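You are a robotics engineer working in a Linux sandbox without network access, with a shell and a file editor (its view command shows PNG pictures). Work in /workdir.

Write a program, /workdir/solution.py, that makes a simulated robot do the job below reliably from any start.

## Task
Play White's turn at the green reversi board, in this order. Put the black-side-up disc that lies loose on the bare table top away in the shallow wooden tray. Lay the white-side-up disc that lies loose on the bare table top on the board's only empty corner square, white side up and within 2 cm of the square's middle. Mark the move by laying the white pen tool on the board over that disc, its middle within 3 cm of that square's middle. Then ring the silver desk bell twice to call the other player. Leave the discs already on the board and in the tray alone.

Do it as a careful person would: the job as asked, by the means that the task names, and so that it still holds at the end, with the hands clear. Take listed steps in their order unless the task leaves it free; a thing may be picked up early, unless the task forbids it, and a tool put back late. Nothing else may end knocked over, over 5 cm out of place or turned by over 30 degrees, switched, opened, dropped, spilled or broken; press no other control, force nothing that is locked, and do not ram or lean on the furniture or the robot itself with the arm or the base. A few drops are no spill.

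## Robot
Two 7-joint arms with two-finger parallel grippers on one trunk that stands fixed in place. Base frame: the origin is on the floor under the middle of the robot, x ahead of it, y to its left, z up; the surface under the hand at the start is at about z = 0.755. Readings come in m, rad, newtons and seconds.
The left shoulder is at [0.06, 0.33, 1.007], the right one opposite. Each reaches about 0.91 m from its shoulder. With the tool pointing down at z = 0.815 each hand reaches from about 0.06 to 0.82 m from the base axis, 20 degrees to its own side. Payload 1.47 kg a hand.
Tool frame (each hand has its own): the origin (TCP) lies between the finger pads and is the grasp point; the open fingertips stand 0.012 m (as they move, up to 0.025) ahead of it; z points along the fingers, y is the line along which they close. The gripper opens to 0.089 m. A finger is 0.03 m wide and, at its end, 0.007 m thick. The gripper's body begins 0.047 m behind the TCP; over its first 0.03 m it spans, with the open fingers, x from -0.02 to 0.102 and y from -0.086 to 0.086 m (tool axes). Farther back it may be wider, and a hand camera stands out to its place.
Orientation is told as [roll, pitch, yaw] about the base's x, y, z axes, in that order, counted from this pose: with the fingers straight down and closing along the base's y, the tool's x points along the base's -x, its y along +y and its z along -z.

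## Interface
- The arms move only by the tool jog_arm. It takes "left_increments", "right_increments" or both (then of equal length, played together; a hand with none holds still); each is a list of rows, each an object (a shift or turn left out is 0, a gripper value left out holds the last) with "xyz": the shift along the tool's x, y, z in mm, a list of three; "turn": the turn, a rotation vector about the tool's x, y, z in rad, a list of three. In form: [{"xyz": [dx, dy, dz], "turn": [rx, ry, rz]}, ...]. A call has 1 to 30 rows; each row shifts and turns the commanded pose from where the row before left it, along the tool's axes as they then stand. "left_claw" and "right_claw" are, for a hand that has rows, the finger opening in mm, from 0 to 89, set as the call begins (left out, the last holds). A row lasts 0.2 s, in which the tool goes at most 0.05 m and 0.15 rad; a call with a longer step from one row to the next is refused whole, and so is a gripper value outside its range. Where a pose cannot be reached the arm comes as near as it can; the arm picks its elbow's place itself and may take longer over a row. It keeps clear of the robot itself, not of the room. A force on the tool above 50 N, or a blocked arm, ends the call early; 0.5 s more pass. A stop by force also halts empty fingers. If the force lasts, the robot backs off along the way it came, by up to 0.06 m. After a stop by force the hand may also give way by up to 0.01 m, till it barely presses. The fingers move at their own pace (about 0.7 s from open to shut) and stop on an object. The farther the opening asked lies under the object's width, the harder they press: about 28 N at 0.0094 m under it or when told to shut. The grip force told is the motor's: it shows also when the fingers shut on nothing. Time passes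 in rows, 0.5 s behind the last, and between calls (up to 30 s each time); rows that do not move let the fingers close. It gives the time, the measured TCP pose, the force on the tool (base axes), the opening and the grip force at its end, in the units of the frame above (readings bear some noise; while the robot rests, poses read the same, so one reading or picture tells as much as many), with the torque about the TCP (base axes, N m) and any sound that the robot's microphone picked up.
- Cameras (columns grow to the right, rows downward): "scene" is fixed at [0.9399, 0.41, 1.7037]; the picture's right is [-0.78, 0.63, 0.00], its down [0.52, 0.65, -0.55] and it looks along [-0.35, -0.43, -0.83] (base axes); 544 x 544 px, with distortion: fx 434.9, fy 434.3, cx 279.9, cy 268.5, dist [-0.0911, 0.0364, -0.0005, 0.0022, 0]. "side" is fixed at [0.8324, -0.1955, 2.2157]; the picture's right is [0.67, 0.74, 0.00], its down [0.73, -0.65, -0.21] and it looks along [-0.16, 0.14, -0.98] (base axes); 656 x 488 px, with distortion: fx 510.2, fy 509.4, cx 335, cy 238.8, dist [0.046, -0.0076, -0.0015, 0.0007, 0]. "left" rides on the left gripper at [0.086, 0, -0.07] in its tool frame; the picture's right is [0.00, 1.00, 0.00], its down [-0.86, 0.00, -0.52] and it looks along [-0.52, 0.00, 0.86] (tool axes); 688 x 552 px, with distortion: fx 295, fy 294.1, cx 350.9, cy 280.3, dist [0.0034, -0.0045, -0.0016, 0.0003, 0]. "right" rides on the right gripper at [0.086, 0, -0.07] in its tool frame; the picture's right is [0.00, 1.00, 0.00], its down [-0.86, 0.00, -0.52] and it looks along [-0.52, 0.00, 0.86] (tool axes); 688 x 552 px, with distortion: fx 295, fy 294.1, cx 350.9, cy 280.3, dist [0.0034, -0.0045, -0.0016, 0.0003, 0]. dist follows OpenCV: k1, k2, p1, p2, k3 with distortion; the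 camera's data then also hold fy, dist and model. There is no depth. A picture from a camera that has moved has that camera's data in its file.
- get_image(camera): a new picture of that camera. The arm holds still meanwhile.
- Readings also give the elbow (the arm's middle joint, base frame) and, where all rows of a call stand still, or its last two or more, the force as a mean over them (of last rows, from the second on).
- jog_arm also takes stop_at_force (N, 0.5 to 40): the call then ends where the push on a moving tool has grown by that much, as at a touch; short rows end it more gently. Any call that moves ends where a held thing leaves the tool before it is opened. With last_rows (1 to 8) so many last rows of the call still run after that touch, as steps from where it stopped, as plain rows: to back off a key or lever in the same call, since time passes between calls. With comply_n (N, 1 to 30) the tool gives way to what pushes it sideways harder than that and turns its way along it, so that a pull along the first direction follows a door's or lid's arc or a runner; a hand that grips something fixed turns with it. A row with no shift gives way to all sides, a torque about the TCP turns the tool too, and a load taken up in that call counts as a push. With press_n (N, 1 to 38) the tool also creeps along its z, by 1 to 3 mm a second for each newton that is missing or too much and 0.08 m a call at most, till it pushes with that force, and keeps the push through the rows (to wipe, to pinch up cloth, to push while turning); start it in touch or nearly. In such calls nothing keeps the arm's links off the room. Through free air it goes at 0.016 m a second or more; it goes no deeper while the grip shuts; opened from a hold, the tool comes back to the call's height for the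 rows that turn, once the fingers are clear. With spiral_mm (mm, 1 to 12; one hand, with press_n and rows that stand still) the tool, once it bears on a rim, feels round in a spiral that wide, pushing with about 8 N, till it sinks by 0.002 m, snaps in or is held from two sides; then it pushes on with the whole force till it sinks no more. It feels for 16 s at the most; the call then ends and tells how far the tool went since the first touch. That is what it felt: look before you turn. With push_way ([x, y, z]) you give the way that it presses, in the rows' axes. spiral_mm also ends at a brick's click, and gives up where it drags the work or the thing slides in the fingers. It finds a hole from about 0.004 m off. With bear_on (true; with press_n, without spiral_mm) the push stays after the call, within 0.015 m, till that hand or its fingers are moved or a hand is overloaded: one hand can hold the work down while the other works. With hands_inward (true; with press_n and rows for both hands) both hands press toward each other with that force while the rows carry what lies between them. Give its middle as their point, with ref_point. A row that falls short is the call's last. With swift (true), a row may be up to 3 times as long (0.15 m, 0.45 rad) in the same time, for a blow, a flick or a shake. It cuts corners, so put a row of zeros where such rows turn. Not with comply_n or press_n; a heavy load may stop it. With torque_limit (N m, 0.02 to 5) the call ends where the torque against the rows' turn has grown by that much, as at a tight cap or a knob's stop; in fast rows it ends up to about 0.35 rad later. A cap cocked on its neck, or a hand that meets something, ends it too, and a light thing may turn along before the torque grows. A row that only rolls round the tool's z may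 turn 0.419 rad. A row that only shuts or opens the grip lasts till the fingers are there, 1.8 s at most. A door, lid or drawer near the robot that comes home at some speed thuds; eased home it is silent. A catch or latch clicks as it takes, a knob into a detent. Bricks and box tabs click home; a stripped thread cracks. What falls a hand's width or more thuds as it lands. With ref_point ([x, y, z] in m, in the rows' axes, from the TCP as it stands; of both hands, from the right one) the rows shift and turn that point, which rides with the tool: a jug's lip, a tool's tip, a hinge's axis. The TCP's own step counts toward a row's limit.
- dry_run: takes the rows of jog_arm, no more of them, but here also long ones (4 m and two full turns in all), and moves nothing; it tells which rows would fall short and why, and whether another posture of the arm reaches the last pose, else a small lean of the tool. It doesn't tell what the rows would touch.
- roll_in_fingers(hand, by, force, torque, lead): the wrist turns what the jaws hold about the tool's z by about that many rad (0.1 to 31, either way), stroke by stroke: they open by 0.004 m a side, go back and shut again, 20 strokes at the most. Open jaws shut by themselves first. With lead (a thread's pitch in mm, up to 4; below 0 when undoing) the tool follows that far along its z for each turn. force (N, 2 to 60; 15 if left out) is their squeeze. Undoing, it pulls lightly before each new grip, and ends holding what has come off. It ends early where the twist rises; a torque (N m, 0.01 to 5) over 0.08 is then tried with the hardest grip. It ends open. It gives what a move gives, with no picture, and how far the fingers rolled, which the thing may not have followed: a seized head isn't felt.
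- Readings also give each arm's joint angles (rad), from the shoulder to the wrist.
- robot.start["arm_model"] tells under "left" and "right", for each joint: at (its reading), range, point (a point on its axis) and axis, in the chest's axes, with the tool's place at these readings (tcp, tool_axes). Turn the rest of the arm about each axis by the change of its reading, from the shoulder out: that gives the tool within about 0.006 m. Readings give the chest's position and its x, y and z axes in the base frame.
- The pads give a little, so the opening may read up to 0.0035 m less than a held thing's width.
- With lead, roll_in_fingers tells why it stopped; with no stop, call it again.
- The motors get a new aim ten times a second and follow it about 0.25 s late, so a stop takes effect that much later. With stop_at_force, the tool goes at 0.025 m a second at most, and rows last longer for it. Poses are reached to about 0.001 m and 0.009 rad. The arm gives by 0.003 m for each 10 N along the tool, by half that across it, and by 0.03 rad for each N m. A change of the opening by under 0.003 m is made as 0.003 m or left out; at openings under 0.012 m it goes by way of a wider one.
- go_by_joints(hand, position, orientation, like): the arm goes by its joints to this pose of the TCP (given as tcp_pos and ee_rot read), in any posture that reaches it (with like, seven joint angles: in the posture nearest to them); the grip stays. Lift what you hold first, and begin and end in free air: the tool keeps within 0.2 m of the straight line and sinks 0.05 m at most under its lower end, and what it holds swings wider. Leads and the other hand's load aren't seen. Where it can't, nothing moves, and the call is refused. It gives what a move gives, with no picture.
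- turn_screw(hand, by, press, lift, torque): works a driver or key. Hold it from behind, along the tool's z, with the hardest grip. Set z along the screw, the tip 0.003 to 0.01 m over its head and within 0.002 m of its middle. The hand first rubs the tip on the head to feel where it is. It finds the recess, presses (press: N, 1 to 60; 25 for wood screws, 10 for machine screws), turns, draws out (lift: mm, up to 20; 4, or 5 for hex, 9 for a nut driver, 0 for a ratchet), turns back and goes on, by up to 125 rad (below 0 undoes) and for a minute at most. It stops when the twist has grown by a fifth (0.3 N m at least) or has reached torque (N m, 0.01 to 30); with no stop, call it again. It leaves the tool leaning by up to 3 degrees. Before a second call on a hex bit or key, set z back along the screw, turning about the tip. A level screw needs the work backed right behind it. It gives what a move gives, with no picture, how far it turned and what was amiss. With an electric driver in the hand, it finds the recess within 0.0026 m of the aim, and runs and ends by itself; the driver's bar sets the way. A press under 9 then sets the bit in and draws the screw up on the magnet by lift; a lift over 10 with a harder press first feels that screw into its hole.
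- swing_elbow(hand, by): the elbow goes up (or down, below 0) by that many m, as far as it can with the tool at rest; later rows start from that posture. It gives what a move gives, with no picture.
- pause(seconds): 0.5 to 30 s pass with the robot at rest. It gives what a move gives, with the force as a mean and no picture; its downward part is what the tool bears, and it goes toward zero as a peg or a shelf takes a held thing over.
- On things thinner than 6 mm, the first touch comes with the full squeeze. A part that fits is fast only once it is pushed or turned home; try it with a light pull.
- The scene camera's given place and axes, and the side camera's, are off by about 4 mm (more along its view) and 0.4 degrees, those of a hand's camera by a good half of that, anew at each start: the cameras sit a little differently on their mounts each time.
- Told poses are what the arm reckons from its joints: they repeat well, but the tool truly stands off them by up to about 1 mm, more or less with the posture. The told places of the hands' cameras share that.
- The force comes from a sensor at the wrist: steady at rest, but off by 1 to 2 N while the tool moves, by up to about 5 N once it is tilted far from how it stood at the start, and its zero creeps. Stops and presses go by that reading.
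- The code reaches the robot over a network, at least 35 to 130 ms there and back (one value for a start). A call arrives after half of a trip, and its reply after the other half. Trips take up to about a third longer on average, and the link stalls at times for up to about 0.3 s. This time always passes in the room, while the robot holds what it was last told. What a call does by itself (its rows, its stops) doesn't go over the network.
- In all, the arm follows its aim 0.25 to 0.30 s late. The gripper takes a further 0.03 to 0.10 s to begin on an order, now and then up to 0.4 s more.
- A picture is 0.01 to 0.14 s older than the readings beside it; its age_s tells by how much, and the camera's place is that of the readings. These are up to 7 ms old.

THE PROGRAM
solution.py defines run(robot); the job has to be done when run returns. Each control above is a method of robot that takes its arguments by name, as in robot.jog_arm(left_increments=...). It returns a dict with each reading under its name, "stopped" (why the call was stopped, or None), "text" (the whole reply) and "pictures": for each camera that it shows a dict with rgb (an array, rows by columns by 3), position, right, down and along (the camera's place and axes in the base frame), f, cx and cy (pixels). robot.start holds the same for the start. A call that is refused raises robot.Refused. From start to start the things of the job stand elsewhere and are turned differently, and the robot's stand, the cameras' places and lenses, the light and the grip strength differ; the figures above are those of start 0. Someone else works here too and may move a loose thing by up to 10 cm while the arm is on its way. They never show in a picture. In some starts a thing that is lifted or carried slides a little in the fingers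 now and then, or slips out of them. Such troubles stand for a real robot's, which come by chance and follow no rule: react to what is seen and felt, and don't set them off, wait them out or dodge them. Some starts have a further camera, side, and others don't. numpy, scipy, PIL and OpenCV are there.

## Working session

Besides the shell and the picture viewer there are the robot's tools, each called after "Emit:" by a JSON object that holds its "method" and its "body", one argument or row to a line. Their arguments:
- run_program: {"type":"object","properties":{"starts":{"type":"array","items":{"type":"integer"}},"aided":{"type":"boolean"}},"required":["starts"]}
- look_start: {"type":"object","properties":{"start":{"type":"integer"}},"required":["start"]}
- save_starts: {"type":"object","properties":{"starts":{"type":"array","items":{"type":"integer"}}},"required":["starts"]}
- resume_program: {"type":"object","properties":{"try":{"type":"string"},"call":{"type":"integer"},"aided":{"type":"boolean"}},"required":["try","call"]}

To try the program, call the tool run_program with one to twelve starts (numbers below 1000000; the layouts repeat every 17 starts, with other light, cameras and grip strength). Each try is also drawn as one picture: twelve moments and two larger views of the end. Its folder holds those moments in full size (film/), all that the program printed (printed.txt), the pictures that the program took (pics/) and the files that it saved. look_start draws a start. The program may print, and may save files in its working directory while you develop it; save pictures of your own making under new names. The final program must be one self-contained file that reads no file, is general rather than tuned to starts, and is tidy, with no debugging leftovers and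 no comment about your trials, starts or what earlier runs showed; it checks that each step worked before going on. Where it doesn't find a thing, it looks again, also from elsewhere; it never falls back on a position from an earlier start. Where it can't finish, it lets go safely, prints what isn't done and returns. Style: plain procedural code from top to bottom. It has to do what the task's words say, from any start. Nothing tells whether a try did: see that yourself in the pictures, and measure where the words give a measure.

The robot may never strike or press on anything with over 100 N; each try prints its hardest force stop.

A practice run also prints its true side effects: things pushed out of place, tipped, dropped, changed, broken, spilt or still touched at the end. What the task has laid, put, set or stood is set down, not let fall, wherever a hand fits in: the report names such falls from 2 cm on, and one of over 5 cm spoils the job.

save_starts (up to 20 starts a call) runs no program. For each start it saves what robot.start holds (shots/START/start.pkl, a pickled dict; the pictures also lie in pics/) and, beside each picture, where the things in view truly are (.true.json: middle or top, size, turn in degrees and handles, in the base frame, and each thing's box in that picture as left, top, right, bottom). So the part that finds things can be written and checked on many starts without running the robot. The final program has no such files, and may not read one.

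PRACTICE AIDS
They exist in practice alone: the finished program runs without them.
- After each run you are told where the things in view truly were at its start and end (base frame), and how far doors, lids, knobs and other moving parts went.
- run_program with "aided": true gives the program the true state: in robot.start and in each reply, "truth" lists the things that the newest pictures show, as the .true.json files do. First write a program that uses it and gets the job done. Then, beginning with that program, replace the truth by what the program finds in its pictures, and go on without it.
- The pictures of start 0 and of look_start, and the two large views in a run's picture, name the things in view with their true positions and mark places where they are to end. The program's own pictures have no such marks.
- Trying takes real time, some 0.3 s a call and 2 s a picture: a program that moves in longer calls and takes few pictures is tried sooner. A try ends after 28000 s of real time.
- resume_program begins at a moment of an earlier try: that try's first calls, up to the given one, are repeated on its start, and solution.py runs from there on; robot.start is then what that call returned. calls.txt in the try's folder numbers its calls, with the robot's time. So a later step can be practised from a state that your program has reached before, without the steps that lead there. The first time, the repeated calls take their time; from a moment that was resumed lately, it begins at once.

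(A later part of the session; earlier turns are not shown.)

View /workdir/m0.png

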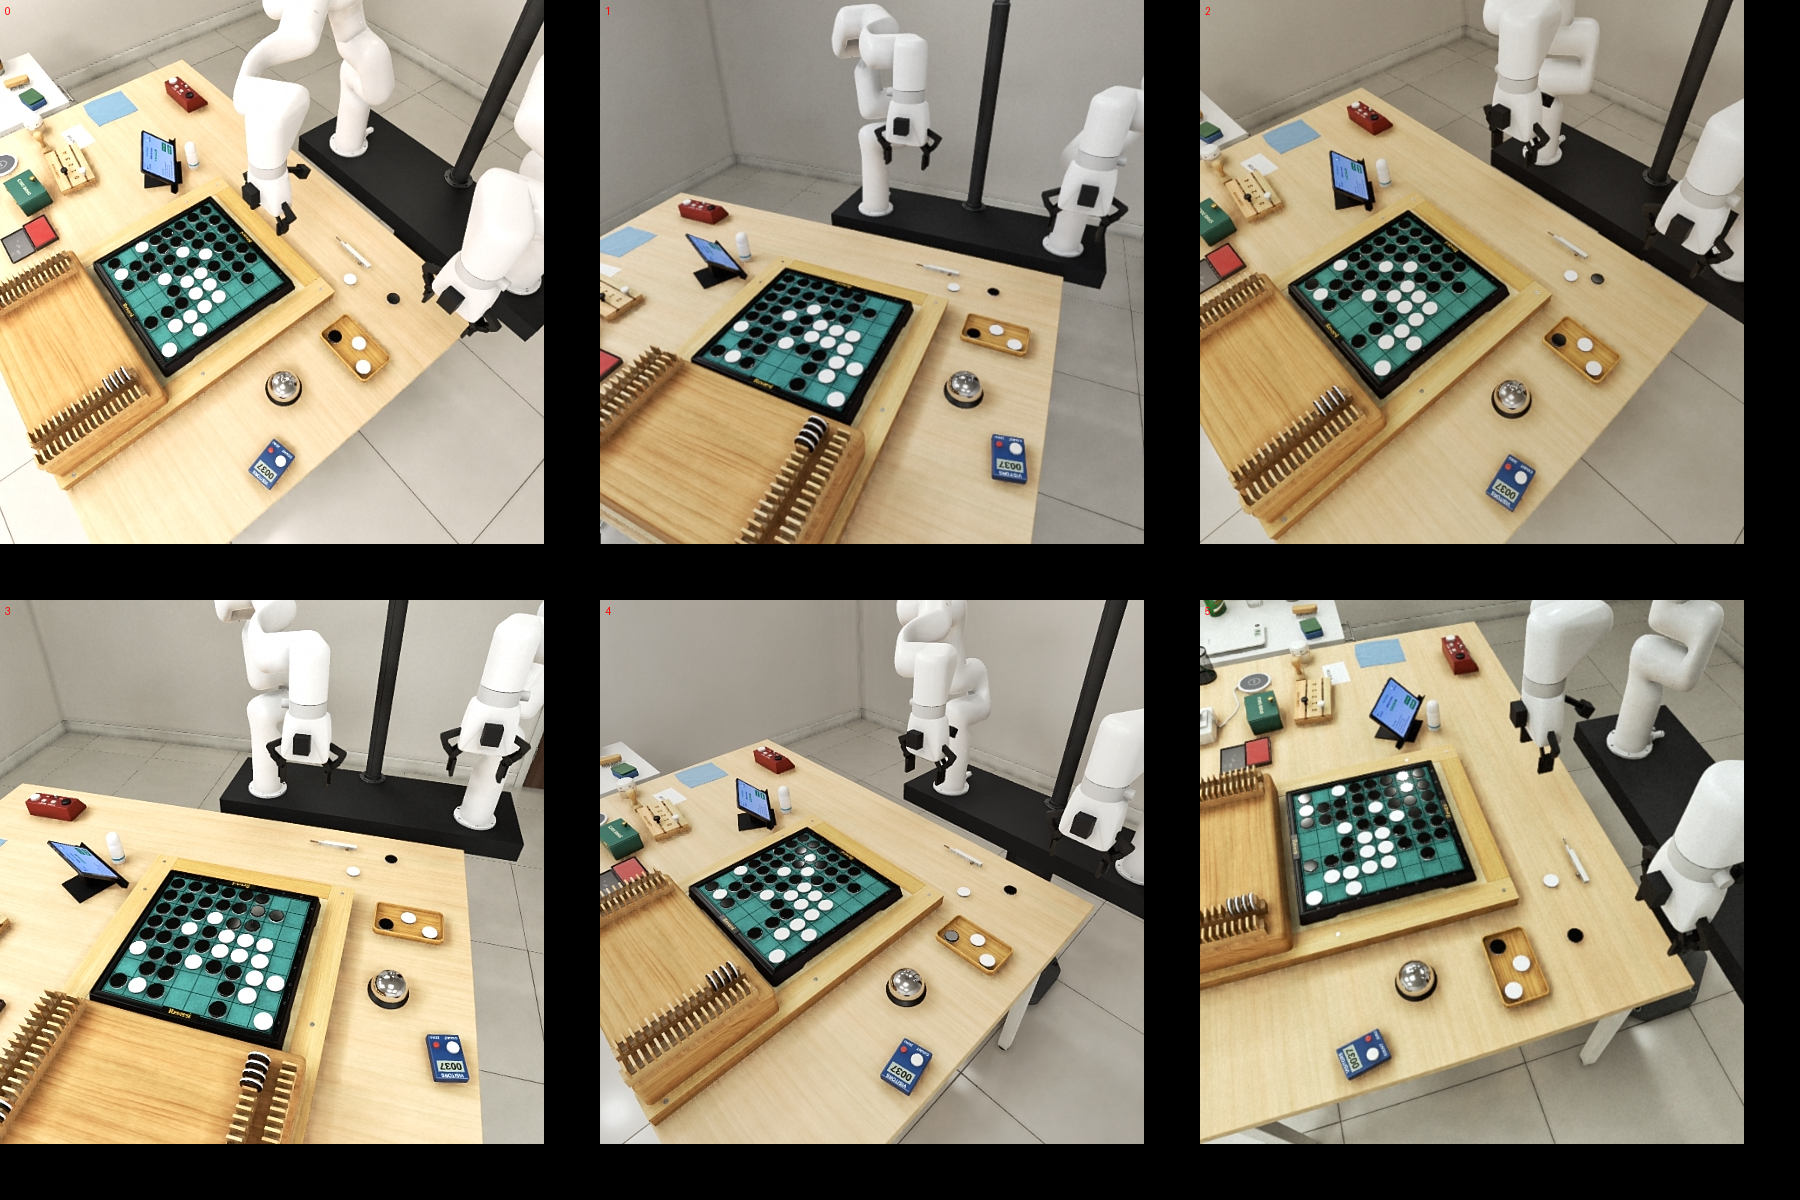

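View /workdir/m1.png

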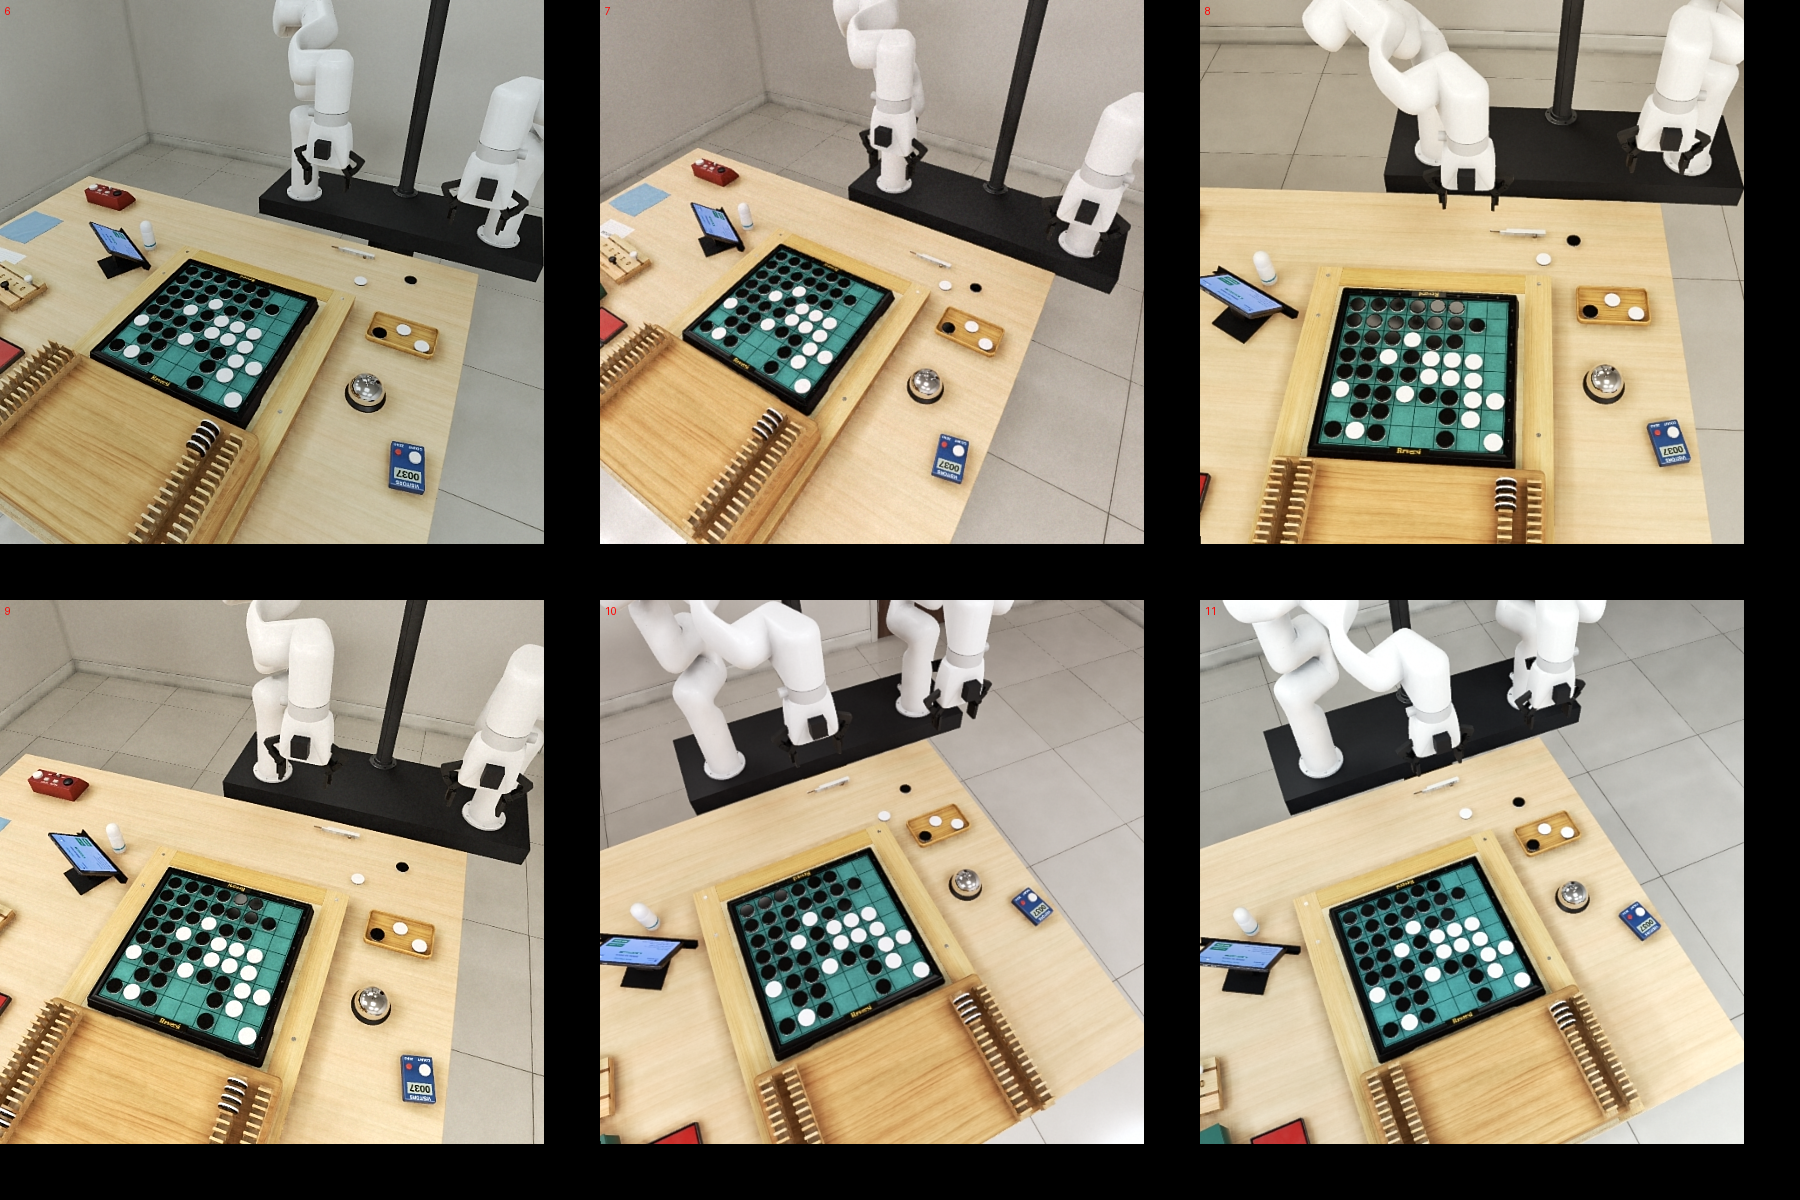

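View /workdir/m2.png

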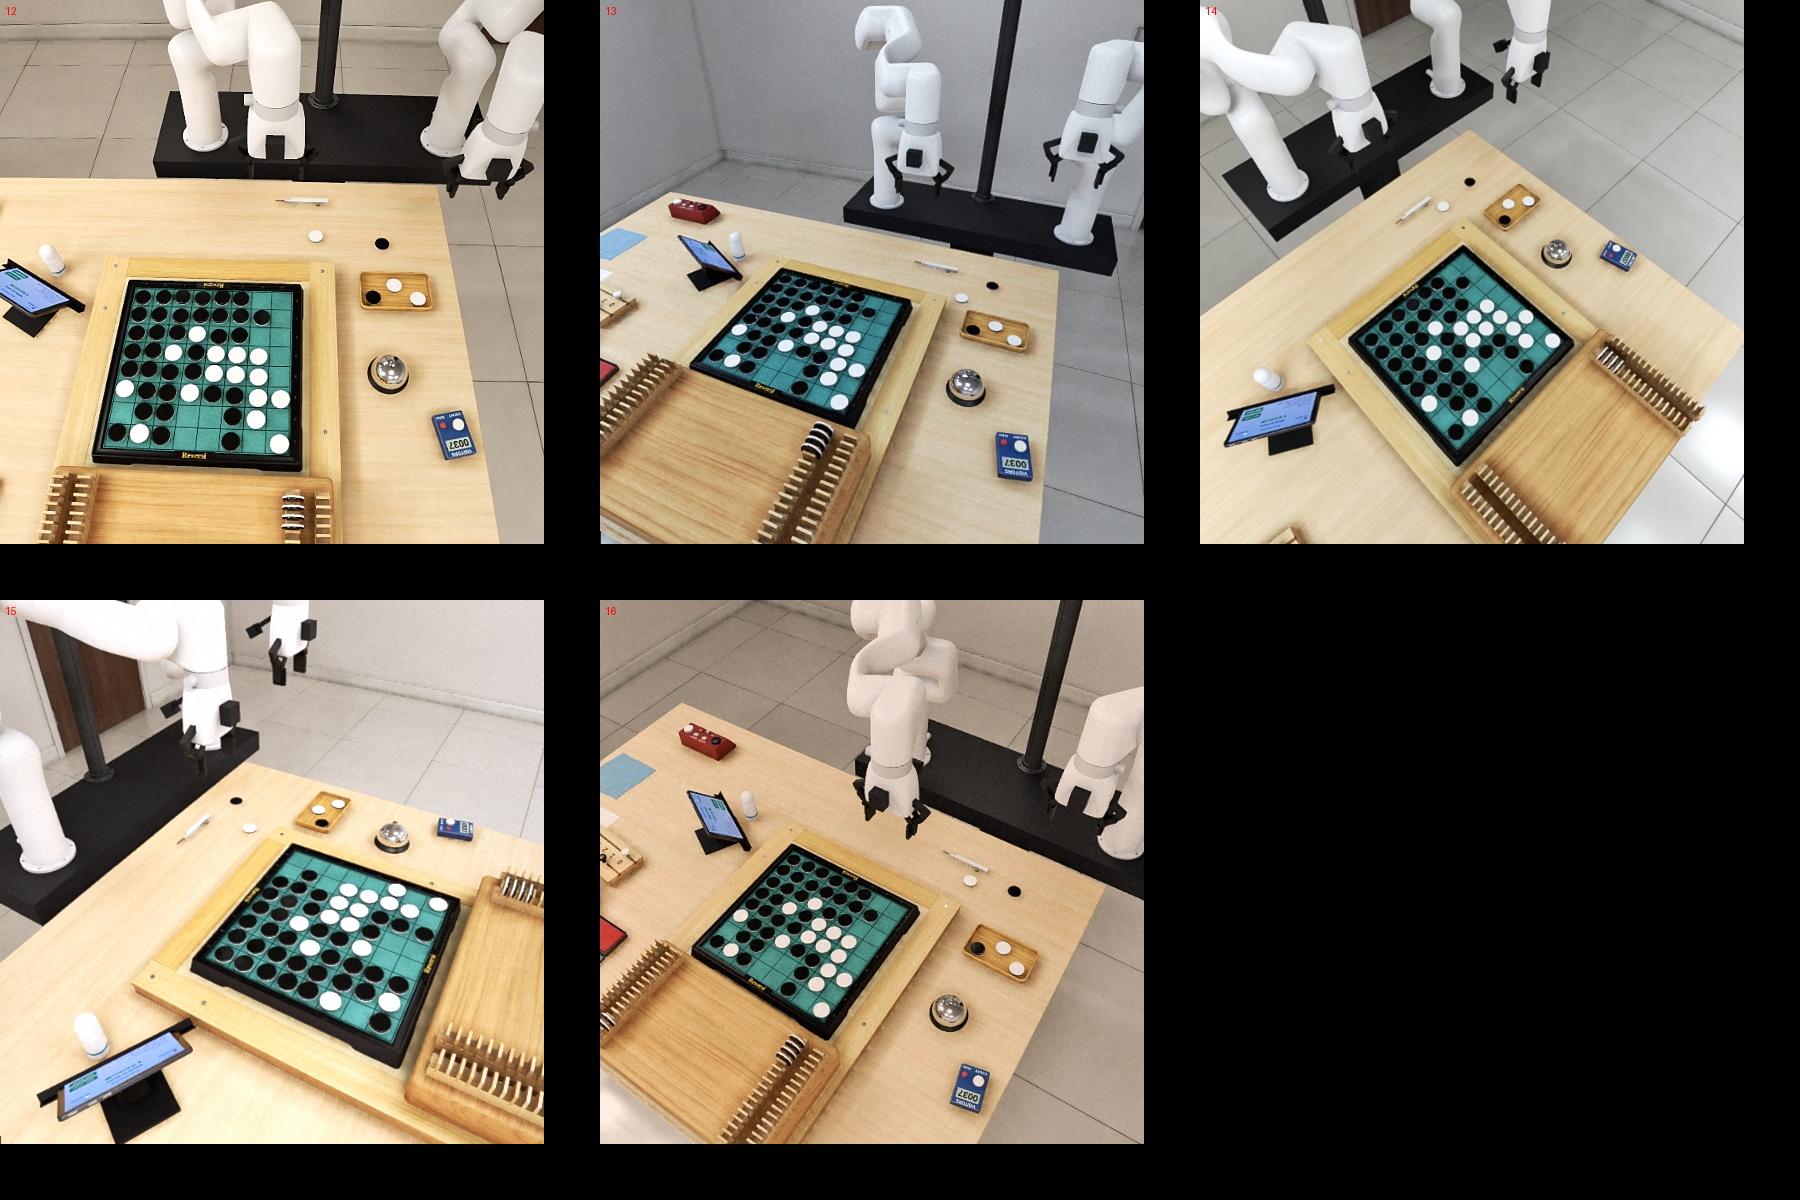

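```bash
mkdir -p /workdir/dev; cd /workdir; cat > dev/lib0.py <<'E'
import numpy as np, pickle, time
from scipy.spatial.transform import Rotation as Rot
R0=np.diag([-1.,1,-1])
S={}
def ori(yaw=0,pitch=0,roll=0):
    return Rot.from_euler('z',yaw).as_matrix()@Rot.from_euler('xy',[roll,pitch]).as_matrix()@R0
def pose(h):
    r=S['r']
    return np.array(r[h+'_tcp_pos']), Rot.from_euler('xyz',r[h+'_ee_rot']).as_matrix()@R0
def rows_to(h,p,R,step=0.04,turn=0.14):
    p0,Ra=pose(h); rv=Rot.from_matrix(Ra.T@R).as_rotvec(); d=np.array(p)-p0
    n=max(1,int(np.ceil(max(np.linalg.norm(d)/step,np.linalg.norm(rv)/turn))))
    out=[]
    for i in range(n):
        Ri=Ra@Rot.from_rotvec(rv*i/n).as_matrix()
        out.append({'xyz':(Ri.T@d/n*1000).tolist(),'turn':(rv/n).tolist()})
    return out
def move(robot,h,p,R=None,claw=None,step=0.04,**kw):
    if R is None: R=pose(h)[1]
    rows=rows_to(h,p,R,step)
    a={h+'_increments':rows}
    if claw is not None: a[h+'_claw']=claw
    t=time.time()
    r=robot.jog_arm(**a,**kw); S['r']=r
    print('move',h,np.round(p,4),'->',r[h+'_tcp_pos'],r[h+'_ee_rot'],'F',r[h+'_ft_force'],'w',r[h+'_width'],r[h+'_grip_force'],'stop',r['stopped'],'pics',list(r.get('pictures',{})),'t',r['clock'])
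    return r
def claw(robot,h,w):
    r=robot.jog_arm(**{h+'_increments':[{}],h+'_claw':w}); S['r']=r
    print('claw',w,r[h+'_tcp_pos'],r[h+'_width'],r[h+'_grip_force'],r[h+'_ft_force'],r['clock'])
    return r
def snap(robot,c,name):
    r=robot.get_image(camera=c)
    pickle.dump({k:v for k,v in r.items()},open(name+'.pkl','wb'))
    return r
E
cat dev/lib0.py > solution.py; cat >> solution.py <<'E'
def run(robot):
    S['r']=robot.start
    print([m for m in dir(robot) if not m.startswith('_')])
    r=move(robot,'left',[0.58,0.2,0.88],ori(0,0.5))
    print(r['text']); print(r.keys())
    r=snap(robot,'left','tray'); print(r['text']); print(r.keys())
    move(robot,'left',[0.68,0.17,0.86],ori(0,-0.2))
    snap(robot,'left','bell')
    move(robot,'left',[0.40,0.165,0.85],ori(0,0))
    snap(robot,'left','black')
    move(robot,'right',[0.60,-0.07,0.85],ori(0,0))
    snap(robot,'right','corner')
    move(robot,'right',[0.353,-0.011,0.85],ori(0,0))
    move(robot,'right',[0.353,-0.011,0.79],ori(0,0))
    snap(robot,'right','pen')
    move(robot,'right',[0.353,-0.2,0.85],ori(0,0))
    move(robot,'right',[0.353,-0.2,0.77],ori(0,0))
    for w in [89,70,55,45,38,30,20,10,0]:
        claw(robot,'right',w)
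        r=move(robot,'right',[0.353,-0.2,0.725],ori(0,0),step=0.002,stop_at_force=4)
        if w==89: print(r['text'])
        r=robot.pause(seconds=0.5); S['r']=r; print('  rest',r['right_tcp_pos'],r['right_ft_force'],r['right_width'])
        move(robot,'right',[0.353,-0.2,0.76],ori(0,0))
E
```

```text
(no output)
```

Emit:
{"method": "run_program", "body": {
  "starts": [0],
  "aided": true
}}

```text
start 0: the program ran to its end; ended at 62 s after 49 calls; force stops 0; side effects: none; picture: runs/002_start0/film.png
truly, at the start (base frame, m): reversi disc middle [0.369, 0.165, 0.728], turned 121.0 degrees; disc tray top [0.545, 0.2, 0.729], turned -90.0 degrees; reversi disc middle [0.416, 0.051, 0.728], turned 37.0 degrees; board square a eight top [0.603, -0.053, 0.778], turned -90.0 degrees; pen tool middle [0.353, -0.011, 0.73], turned -90.0 degrees; reversi board middle [0.75, -0.2, 0.769], turned -90.0 degrees; bell plunger middle [0.74, 0.17, 0.783], slid to -0.0 (shut 0.0, open 0.005); reversi disc middle [0.602, -0.139, 0.781], turned 78.0 degrees; reversi disc middle [0.645, -0.093, 0.781], turned 179.0 degrees; reversi disc middle [0.643, -0.137, 0.781], turned -70.0 degrees; reversi disc middle [0.601, -0.178, 0.781], turned -171.0 degrees; reversi disc middle [0.644, -0.18, 0.781], turned 41.0 degrees; reversi disc middle [0.687, -0.136, 0.781], turned 142.0 degrees; reversi disc middle [0.604, -0.221, 0.781], turned -60.0 degrees; reversi disc middle [0.645, -0.219, 0.781], turned 115.0 degrees; reversi disc middle [0.691, -0.178, 0.781], turned -144.0 degrees
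truly, at the end (base frame, m): reversi disc middle [0.369, 0.165, 0.728], turned 121.0 degrees; disc tray top [0.545, 0.2, 0.729], turned -90.0 degrees; reversi disc middle [0.416, 0.051, 0.728], turned 37.0 degrees; board square a eight top [0.603, -0.053, 0.778], turned -90.0 degrees; pen tool middle [0.353, -0.011, 0.73], turned -90.0 degrees; reversi board middle [0.75, -0.2, 0.769], turned -90.0 degrees; bell plunger middle [0.74, 0.17, 0.783], slid to -0.0 (shut 0.0, open 0.005); reversi disc middle [0.529, 0.2, 0.733], turned -40.0 degrees; disc tray middle [0.545, 0.2, 0.733], turned -90.0 degrees; reversi disc middle [0.562, 0.15, 0.733], turned 10.0 degrees; reversi disc middle [0.563, 0.25, 0.733], turned -90.0 degrees; reversi disc middle [0.601, -0.178, 0.781], turned -171.0 degrees; reversi disc middle [0.604, -0.221, 0.781], turned -60.0 degrees; reversi disc middle [0.601, -0.263, 0.781], turned -23.0 degrees; reversi disc middle [0.602, -0.139, 0.781], turned 78.0 degrees; reversi disc middle [0.603, -0.304, 0.781], turned 51.0 degrees
truly, parts that move: bell plunger slides from 0 (shut) to 5 (open) mm: -0 at the start, -0 to -0 on the way, -0 at the end
d; the commanded pose now lies on the row's line, as far along as the tool got pics [] t 39.9
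  rest [0.3524, -0.2003, 0.7488] [0.2, -0.1, 0.5] 0.0381
move right [ 0.353 -0.2    0.76 ] -> [0.3532, -0.1997, 0.7596] [0.0, 0.0, 0.0] F [-0.1, -0.2, 0.3] w 0.0381 0.0 stop None pics [] t 41.9
claw 30 [0.3532, -0.1997, 0.7596] 0.03 0.0 [-0.1, 0.2, 0.2] 43.0
move right [ 0.353 -0.2    0.725] -> [0.3533, -0.1995, 0.7494] [0.0, 0.0, 0.0] F [-0.3, 0.2, 1.3] w 0.03 0.0 stop stopped in row 8 (right hand): the force on the tool changed by as much as was asked; the commanded pose now lies on the row's line, as far along as the tool got pics [] t 45.1
  rest [0.3532, -0.1996, 0.7494] [-0.3, 0.2, 0.9] 0.03
move right [ 0.353 -0.2    0.76 ] -> [0.3528, -0.2005, 0.7599] [0.0, 0.002, 0.0] F [-0.4, -0.4, 0.5] w 0.03 0.0 stop None pics [] t 47.0
claw 20 [0.3531, -0.2004, 0.7601] 0.0199 0.1 [-0.5, -0.2, 0.1] 48.0
move right [ 0.353 -0.2    0.725] -> [0.3531, -0.2005, 0.7498] [0.0, 0.002, 0.0] F [-0.2, -0.3, 0.3] w 0.0199 0.0 stop stopped in row 7 (right hand): the force on the tool changed by as much as was asked; the commanded pose now lies on the row's line, as far along as the tool got pics [] t 49.9
  rest [0.3531, -0.2006, 0.7499] [-0.4, -0.3, 0.1] 0.0199
move right [ 0.353 -0.2    0.76 ] -> [0.3527, -0.1997, 0.7597] [0.002, 0.0, 0.0] F [-0.2, 0.2, 0.3] w 0.0199 0.2 stop None pics [] t 51.8
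claw 10 [0.3527, -0.1996, 0.7597] 0.0101 0.1 [0.0, -0.1, 0.0] 52.8
move right [ 0.353 -0.2    0.725] -> [0.3527, -0.1995, 0.7495] [0.0, 0.0, 0.0] F [0.1, 0.0, 0.4] w 0.0101 0.0 stop stopped in row 8 (right hand): the force on the tool changed by as much as was asked; the commanded pose now lies on the row's line, as far along as the tool got pics [] t 54.9
  rest [0.3527, -0.1996, 0.7494] [-0.1, 0.1, 0.9] 0.0101
move right [ 0.353 -0.2    0.76 ] -> [0.3526, -0.2002, 0.7603] [0.002, 0.0, 0.0] F [-0.2, -0.3, 0.4] w 0.0101 0.0 stop None pics [] t 56.8
claw 0 [0.3536, -0.2008, 0.7601] 0.0 22.2 [-0.4, -0.3, 0.3] 57.8
move right [ 0.353 -0.2    0.725] -> [0.3533, -0.2006, 0.7491] [0.002, 0.0, 0.0] F [-0.1, 0.1, 0.7] w 0.0 22.5 stop stopped in row 8 (right hand): the force on the tool changed by as much as was asked; the commanded pose now lies on the row's line, as far along as the tool got pics [] t 59.9
  rest [0.3532, -0.2007, 0.7491] [-0.1, -0.1, 0.4] 0.0
move right [ 0.353 -0.2    0.76 ] -> [0.353, -0.1997, 0.76] [-0.005, -0.007, 0.0] F [0.0, 0.0, 0.4] w 0.0 22.3 stop None pics [] t 61.8
```

```bash
cd /workdir; ls . runs/002_start0 runs/002_start0/*/; cat runs/002_start0/printed.txt | cut -c1-330; head -20 runs/002_start0/calls.txt | cut -c1-200
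```

```text
.:
dev
m0.png
m1.png
m2.png
pics
runs
shots
solution.py
start0
summ.py

runs/002_start0:
bell.pkl
black.pkl
calls.txt
corner.pkl
film
film.png
pen.pkl
pics
printed.txt
solution.py
tray.pkl

runs/002_start0/film/:
00_0s.png
01_6s.png
02_12s.png
03_19s.png
04_24s.png
05_30s.png
06_35s.png
07_41s.png
08_46s.png
09_52s.png
10_58s.png
11_62s.png

runs/002_start0/pics/:
000_left.json
000_left.png
000_right.json
000_right.png
000_scene.json
000_scene.png
000_side.json
000_side.png
002_left.json
002_left.png
004_left.json
004_left.png
007_left.json
007_left.png
009_right.json
009_right.png
012_right.json
012_right.png
['Refused', 'start']
move left [0.58 0.2  0.88] -> [0.5801, 0.2003, 0.88] [0.0, 0.501, 0.002] F [-0.2, 0.1, 0.8] w 0.0888 0.0 stop None pics [] t 1.7
clock: 1.7
left_tcp_pos: [0.5801, 0.2003, 0.88]
left_ee_rot: [0.0, 0.501, 0.002]
left_ft_force: [-0.2, 0.1, 0.8]
left_torque: [-0.02, -0.09, 0.0]
left_width: 0.0888
left_grip_force: 0.0
left_joint angles: [-2.407, -0.979, 2.157, 1.157, 0.705, 1.868, 2.983]
left_elbow: [0.2821, 0.1879, 1.146]
right_tcp_pos: [0.5667, -0.0995, 0.9612]
right_ee_rot: [0.0, -0.002, 0.0]
right_ft_force: [0.3, -0.2, -0.1]
right_torque: [0.02, 0.05, 0.0]
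right_width: 0.0888
right_grip_force: 0.0
right_joint angles: [-0.216, 0.386, 0.764, 1.676, -0.284, 1.194, -2.524]
right_elbow: [0.2101, -0.3259, 1.264]
left joints allow a turn about the tool's z of: [6.283, -0.175]
chest position: [0.0001, -0.0001, 1.0069]
chest axes: [[1.0, -0.0001, -0.0001], [0.0001, 1.0, 0.0], [0.0001, 0.0, 1.0]]
dict_keys(['stopped', 'text', 'clock', 'left_tcp_pos', 'left_ee_rot', 'left_ft_force', 'left_torque', 'left_width', 'left_grip_force', 'left_joint angles', 'left_elbow', 'right_tcp_pos', 'right_ee_rot', 'right_ft_force', 'right_torque', 'right_width', 'right_grip_force', 'right_joint angles', 'right_elbow', "left joints allow a 
taken
dict_keys(['stopped', 'text', 'taken', 'truth', 'pictures'])
move left [0.68 0.17 0.86] -> [0.6804, 0.1704, 0.8601] [-0.002, -0.194, 0.002] F [-0.1, 0.1, -0.3] w 0.0888 0.1 stop None pics [] t 3.6
move left [0.4   0.165 0.85 ] -> [0.3993, 0.1651, 0.8477] [0.0, -0.007, -0.003] F [0.1, 0.1, 0.0] w 0.0888 0.1 stop None pics [] t 6.0
move right [ 0.6  -0.07  0.85] -> [0.6002, -0.0699, 0.8491] [0.0, 0.002, 0.0] F [0.0, -0.4, -0.1] w 0.0888 0.1 stop None pics [] t 7.5
move right [ 0.353 -0.011  0.85 ] -> [0.3531, -0.0111, 0.8497] [0.0, -0.002, -0.002] F [0.0, -0.1, 0.1] w 0.0888 0.0 stop None pics [] t 9.7
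move right [ 0.353 -0.011  0.79 ] -> [0.3527, -0.0105, 0.7906] [-0.002, 0.002, 0.0] F [-0.4, 0.3, 0.3] w 0.0888 0.0 stop None pics [] t 10.7
move right [ 0.353 -0.2    0.85 ] -> [0.3531, -0.2007, 0.8494] [0.003, -0.002, 0.0] F [0.1, -0.2, 0.1] w 0.0888 0.0 stop None pics [] t 12.4
move right [ 0.353 -0.2    0.77 ] -> [0.3536, -0.1995, 0.77] [0.0, 0.001, 0.0] F [0.1, 0.1, 0.1] w 0.0888 0.1 stop None pics [] t 13.4
claw 89 [0.3536, -0.2002, 0.7701] 0.0888 0.2 [-0.2, -0.3, 0.1] 14.3
move right [ 0.353 -0.2    0.725] -> [0.3541, -0.1999, 0.7368] [0.0, 0.0, -0.002] F [0.0, 0.0, 0.9] w 0.0888 0.1 stop stopped in row 19 (right hand): the force on the tool changed by as much as was asked; the commanded pose now lies on the row's line, as far along as the tool got pics [] t 18.8
clock: 18.8
left_tcp_pos: [0.3997, 0.1649, 0.8479]
left_ee_rot: [0.001, -0.007, -0.003]
left_ft_force: [-0.1, 0.1, 0.0]
left_torque: [-0.02, -0.02, 0.0]
left_width: 0.0888
left_grip_force: 0.1
left_joint angles: [-0.983, -0.691, 1.405, 2.485, 0.848, 0.986, 2.957]
left_elbow: [0.0027, 0.151, 1.238]
right_tcp_pos: [0.3541, -0.1999, 0.7368]
right_ee_rot: [0.0, 0.0, -0.002]
right_ft_force: [0.0, 0.0, 0.9]
right_torque: [-0.01, -0.02, 0.0]
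right_width: 0.0888
right_grip_force: 0.1
right_joint angles: [-0.318, 0.129, 0.667, 2.77, -0.295, 0.279, -2.512]
right_elbow: [0.145, -0.3242, 1.2921]
right joints allow a turn about the tool's z of: [5.76, -1.222]
chest position: [0.0, -0.0001, 1.0069]
chest axes: [[1.0, 0.0, 0.0], [0.0, 1.0, 0.0], [0.0, 0.0, 1.0]]
stopped in row 19 (right hand): the force on the tool changed by as much as was asked; the commanded pose now lies on the row's line, as far along as the tool got
  rest [0.3538, -0.2, 0.7368] [0.2, 0.4, 0.8] 0.0888
move right [ 0.353 -0.2    0.76 ] -> [0.3523, -0.1999, 0.7596] [0.0, 0.0, -0.002] F [-0.2, 0.4, 0.3] w 0.0888 0.0 stop None pics [] t 20.7
claw 70 [0.3526, -0.1997, 0.7597] 0.07 0.0 [0.1, 0.0, 0.1] 21.7
move right [ 0.353 -0.2    0.725] -> [0.353, -0.2002, 0.7431] [0.0, 0.0, 0.0] F [0.1, 0.0, 0.5] w 0.07 0.5 stop stopped in row 11 (right hand): the force on the tool changed by as much as was asked; the commanded pose now lies on the row's line, as far along as the tool got pics [] t 24.4
  rest [0.3528, -0.2002, 0.7431] [0.1, -0.2, 0.9] 0.07
move right [ 0.353 -0.2    0.76 ] -> [0.3531, -0.1999, 0.7604] [0.0, -0.002, -0.002] F [0.0, -0.1, 0.4] w 0.07 0.1 stop None pics [] t 26.5
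claw 55 [0.3528, -0.1997, 0.7604] 0.0549 0.1 [0.0, 0.1, 0.2] 27.5
move right [ 0.353 -0.2    0.725] -> [0.3535, -0.1999, 0.7466] [0.0, 0.0, -0.002] F [0.1, 0.1, 0.9] w 0.0549 0.6 stop stopped in row 9 (right hand): the force on the tool changed by as much as was asked; the commanded pose now lies on the row's line, as far along as the tool got pics [] t 29.8
  rest [0.3532, -0.2, 0.7466] [-0.1, 0.0, 0.8] 0.0549
move right [ 0.353 -0.2    0.76 ] -> [0.3525, -0.2003, 0.7596] [0.0, 0.0, 0.0] F [-0.3, -0.3, 0.1] w 0.0549 0.1 stop None pics [] t 31.7
claw 45 [0.3526, -0.2003, 0.7596] 0.0448 0.1 [-0.2, -0.1, 0.0] 32.7
move right [ 0.353 -0.2    0.725] -> [0.3533, -0.1994, 0.7483] [0.0, 0.0, 0.0] F [-0.1, 0.2, 0.2] w 0.0448 0.0 stop stopped in row 8 (right hand): the force on the tool changed by as much as was asked; the commanded pose now lies on the row's line, as far along as the tool got pics [] t 34.9
  rest [0.3531, -0.1995, 0.7482] [0.1, 0.2, 0.8] 0.0448
move right [ 0.353 -0.2    0.76 ] -> [0.3524, -0.2002, 0.7594] [0.0, 0.0, -0.002] F [0.0, 0.2, 0.0] w 0.0448 0.2 stop None pics [] t 36.8
claw 38 [0.3524, -0.2002, 0.7594] 0.0381 0.1 [0.2, 0.2, -0.1] 37.8
move right [ 0.353 -0.2    0.725] -> [0.3525, -0.2002, 0.7488] [0.0, 0.0, 0.0] F [0.0, 0.0, 0.3] w 0.0381 0.0 stop stopped in row 8 (right hand): the force on the tool changed by as much as was asked; the commanded pose now lies on the row's line, as far along as the tool got pics [] t 39.9
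  rest [0.3524, -0.2003, 0.7488] [0.2, -0.1, 0.5] 0.0381
move right [ 0.353 -0.2    0.76 ] -> [0.3532, -0.1997, 0.7596] [0.0, 0.0, 0.0] F [-0.1, -0.2, 0.3] w 0.0381 0.0 stop None pics [] t 41.9
claw 30 [0.3532, -0.1997, 0.7596] 0.03 0.0 [-0.1, 0.2, 0.2] 43.0
move right [ 0.353 -0.2    0.725] -> [0.3533, -0.1995, 0.7494] [0.0, 0.0, 0.0] F [-0.3, 0.2, 1.3] w 0.03 0.0 stop stopped in row 8 (right hand): the force on the tool changed by as much as was asked; the commanded pose now lies on the row's line, as far along as the tool got pics [] t 45.1
  rest [0.3532, -0.1996, 0.7494] [-0.3, 0.2, 0.9] 0.03
move right [ 0.353 -0.2    0.76 ] -> [0.3528, -0.2005, 0.7599] [0.0, 0.002, 0.0] F [-0.4, -0.4, 0.5] w 0.03 0.0 stop None pics [] t 47.0
claw 20 [0.3531, -0.2004, 0.7601] 0.0199 0.1 [-0.5, -0.2, 0.1] 48.0
move right [ 0.353 -0.2    0.725] -> [0.3531, -0.2005, 0.7498] [0.0, 0.002, 0.0] F [-0.2, -0.3, 0.3] w 0.0199 0.0 stop stopped in row 7 (right hand): the force on the tool changed by as much as was asked; the commanded pose now lies on the row's line, as far along as the tool got pics [] t 49.9
  rest [0.3531, -0.2006, 0.7499] [-0.4, -0.3, 0.1] 0.0199
move right [ 0.353 -0.2    0.76 ] -> [0.3527, -0.1997, 0.7597] [0.002, 0.0, 0.0] F [-0.2, 0.2, 0.3] w 0.0199 0.2 stop None pics [] t 51.8
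claw 10 [0.3527, -0.1996, 0.7597] 0.0101 0.1 [0.0, -0.1, 0.0] 52.8
move right [ 0.353 -0.2    0.725] -> [0.3527, -0.1995, 0.7495] [0.0, 0.0, 0.0] F [0.1, 0.0, 0.4] w 0.0101 0.0 stop stopped in row 8 (right hand): the force on the tool changed by as much as was asked; the commanded pose now lies on the row's line, as far along as the tool got pics [] t 54.9
  rest [0.3527, -0.1996, 0.7494] [-0.1, 0.1, 0.9] 0.0101
move right [ 0.353 -0.2    0.76 ] -> [0.3526, -0.2002, 0.7603] [0.002, 0.0, 0.0] F [-0.2, -0.3, 0.4] w 0.0101 0.0 stop None pics [] t 56.8
claw 0 [0.3536, -0.2008, 0.7601] 0.0 22.2 [-0.4, -0.3, 0.3] 57.8
move right [ 0.353 -0.2    0.725] -> [0.3533, -0.2006, 0.7491] [0.002, 0.0, 0.0] F [-0.1, 0.1, 0.7] w 0.0 22.5 stop stopped in row 8 (right hand): the force on the tool changed by as much as was asked; the commanded pose now lies on the row's line, as far along as the tool got pics [] t 59.9
  rest [0.3532, -0.2007, 0.7491] [-0.1, -0.1, 0.4] 0.0
move right [ 0.353 -0.2    0.76 ] -> [0.353, -0.1997, 0.76] [-0.005, -0.007, 0.0] F [0.0, 0.0, 0.4] w 0.0 22.3 stop None pics [] t 61.8
1 1.7 s jog_arm
2 1.8 s get_image
3 3.6 s jog_arm
4 3.7 s get_image
5 6.0 s jog_arm
6 6.1 s get_image
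7 7.5 s jog_arm
8 7.5 s get_image
9 9.7 s jog_arm
10 10.7 s jog_arm
11 10.8 s get_image
12 12.4 s jog_arm
13 13.4 s jog_arm
14 14.3 s jog_arm
15 18.8 s jog_arm
16 19.9 s pause
17 20.7 s jog_arm
18 21.7 s jog_arm
19 24.4 s jog_arm
20 25.5 s pause
```

```bash
cd /workdir; python3 - <<'E'
import pickle, numpy as np, cv2
ims=[]
for n in ['tray','bell','corner','pen']:
    d=pickle.load(open(f'runs/002_start0/{n}.pkl','rb'))
    p=list(d['pictures'].values())[0]
    ims.append(cv2.resize(p['rgb'],None,fx=1.4,fy=1.4,interpolation=cv2.INTER_CUBIC))
    if n in('tray','bell'): print([ (t['name'],t.get('centre',t.get('top')),t.get('size'),t.get('foot_top_z')) for t in d['truth']] if isinstance(d['truth'],list) else d['truth'])
cv2.imwrite('v.png',np.vstack([np.hstack(ims[:2]),np.hstack(ims[2:])])[...,::-1])
E
```

```text
[('reversi disc', [0.369, 0.165, 0.728], [0.034, 0.034, 0.006], [0.724, 0.731]), ('disc tray', [0.545, 0.2, 0.729], [0.15, 0.086], None), ('reversi disc', [0.416, 0.051, 0.728], [0.034, 0.034, 0.006], [0.724, 0.731]), ('board square a eight', [0.603, -0.053, 0.778], [0.042, 0.042], None), ('pen tool', [0.353, -0.011, 0.73], [0.135, 0.02, 0.011], [0.724, 0.736]), ('reversi board', [0.75, -0.2, 0.769], [0.388, 0.388, 0.03], [0.754, 0.784]), ('bell plunger', [0.74, 0.17, 0.783], None, None), ('disc tray', [0.545, 0.2, 0.733], [0.16, 0.095, 0.018], [0.724, 0.742]), ('reversi disc', [0.529, 0.2, 0.733], [0.034, 0.034, 0.006], [0.729, 0.736]), ('reversi disc', [0.563, 0.25, 0.733], [0.034, 0.034, 0.006], [0.729, 0.736]), ('reversi disc', [0.562, 0.15, 0.733], [0.034, 0.034, 0.006], [0.729, 0.736]), ('reversi disc', [0.602, -0.139, 0.781], [0.034, 0.034, 0.006], [0.778, 0.784]), ('reversi disc', [0.645, -0.093, 0.781], [0.034, 0.034, 0.006], [0.778, 0.784]), ('reversi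 disc', [0.643, -0.137, 0.781], [0.034, 0.034, 0.006], [0.778, 0.784]), ('reversi disc', [0.601, -0.178, 0.781], [0.034, 0.034, 0.006], [0.778, 0.784]), ('reversi disc', [0.644, -0.18, 0.781], [0.034, 0.034, 0.006], [0.778, 0.784])]
[('reversi disc', [0.369, 0.165, 0.728], [0.034, 0.034, 0.006], [0.724, 0.731]), ('disc tray', [0.545, 0.2, 0.729], [0.15, 0.086], None), ('reversi disc', [0.416, 0.051, 0.728], [0.034, 0.034, 0.006], [0.724, 0.731]), ('board square a eight', [0.603, -0.053, 0.778], [0.042, 0.042], None), ('pen tool', [0.353, -0.011, 0.73], [0.135, 0.02, 0.011], [0.724, 0.736]), ('reversi board', [0.75, -0.2, 0.769], [0.388, 0.388, 0.03], [0.754, 0.784]), ('bell plunger', [0.74, 0.17, 0.783], None, None), ('desk bell', [0.74, 0.17, 0.749], [0.085, 0.085, 0.05], [0.724, 0.774]), ('reversi disc', [0.562, 0.15, 0.733], [0.034, 0.034, 0.006], [0.729, 0.736]), ('reversi disc', [0.602, -0.139, 0.781], [0.034, 0.034, 0.006], [0.778, 0.784]), ('disc tray', [0.545, 0.2, 0.733], [0.16, 0.095, 0.018], [0.724, 0.742]), ('reversi disc', [0.563, 0.25, 0.733], [0.034, 0.034, 0.006], [0.729, 0.736]), ('reversi disc', [0.645, -0.093, 0.781], [0.034, 0.034, 0.006], [0.778, 0.784]), ('reversi disc', [0.643, -0.137, 0.781], [0.034, 0.034, 0.006], [0.778, 0.784]), ('reversi disc', [0.601, -0.178, 0.781], [0.034, 0.034, 0.006], [0.778, 0.784]), ('reversi disc', [0.529, 0.2, 0.733], [0.034, 0.034, 0.006], [0.729, 0.736])]
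```

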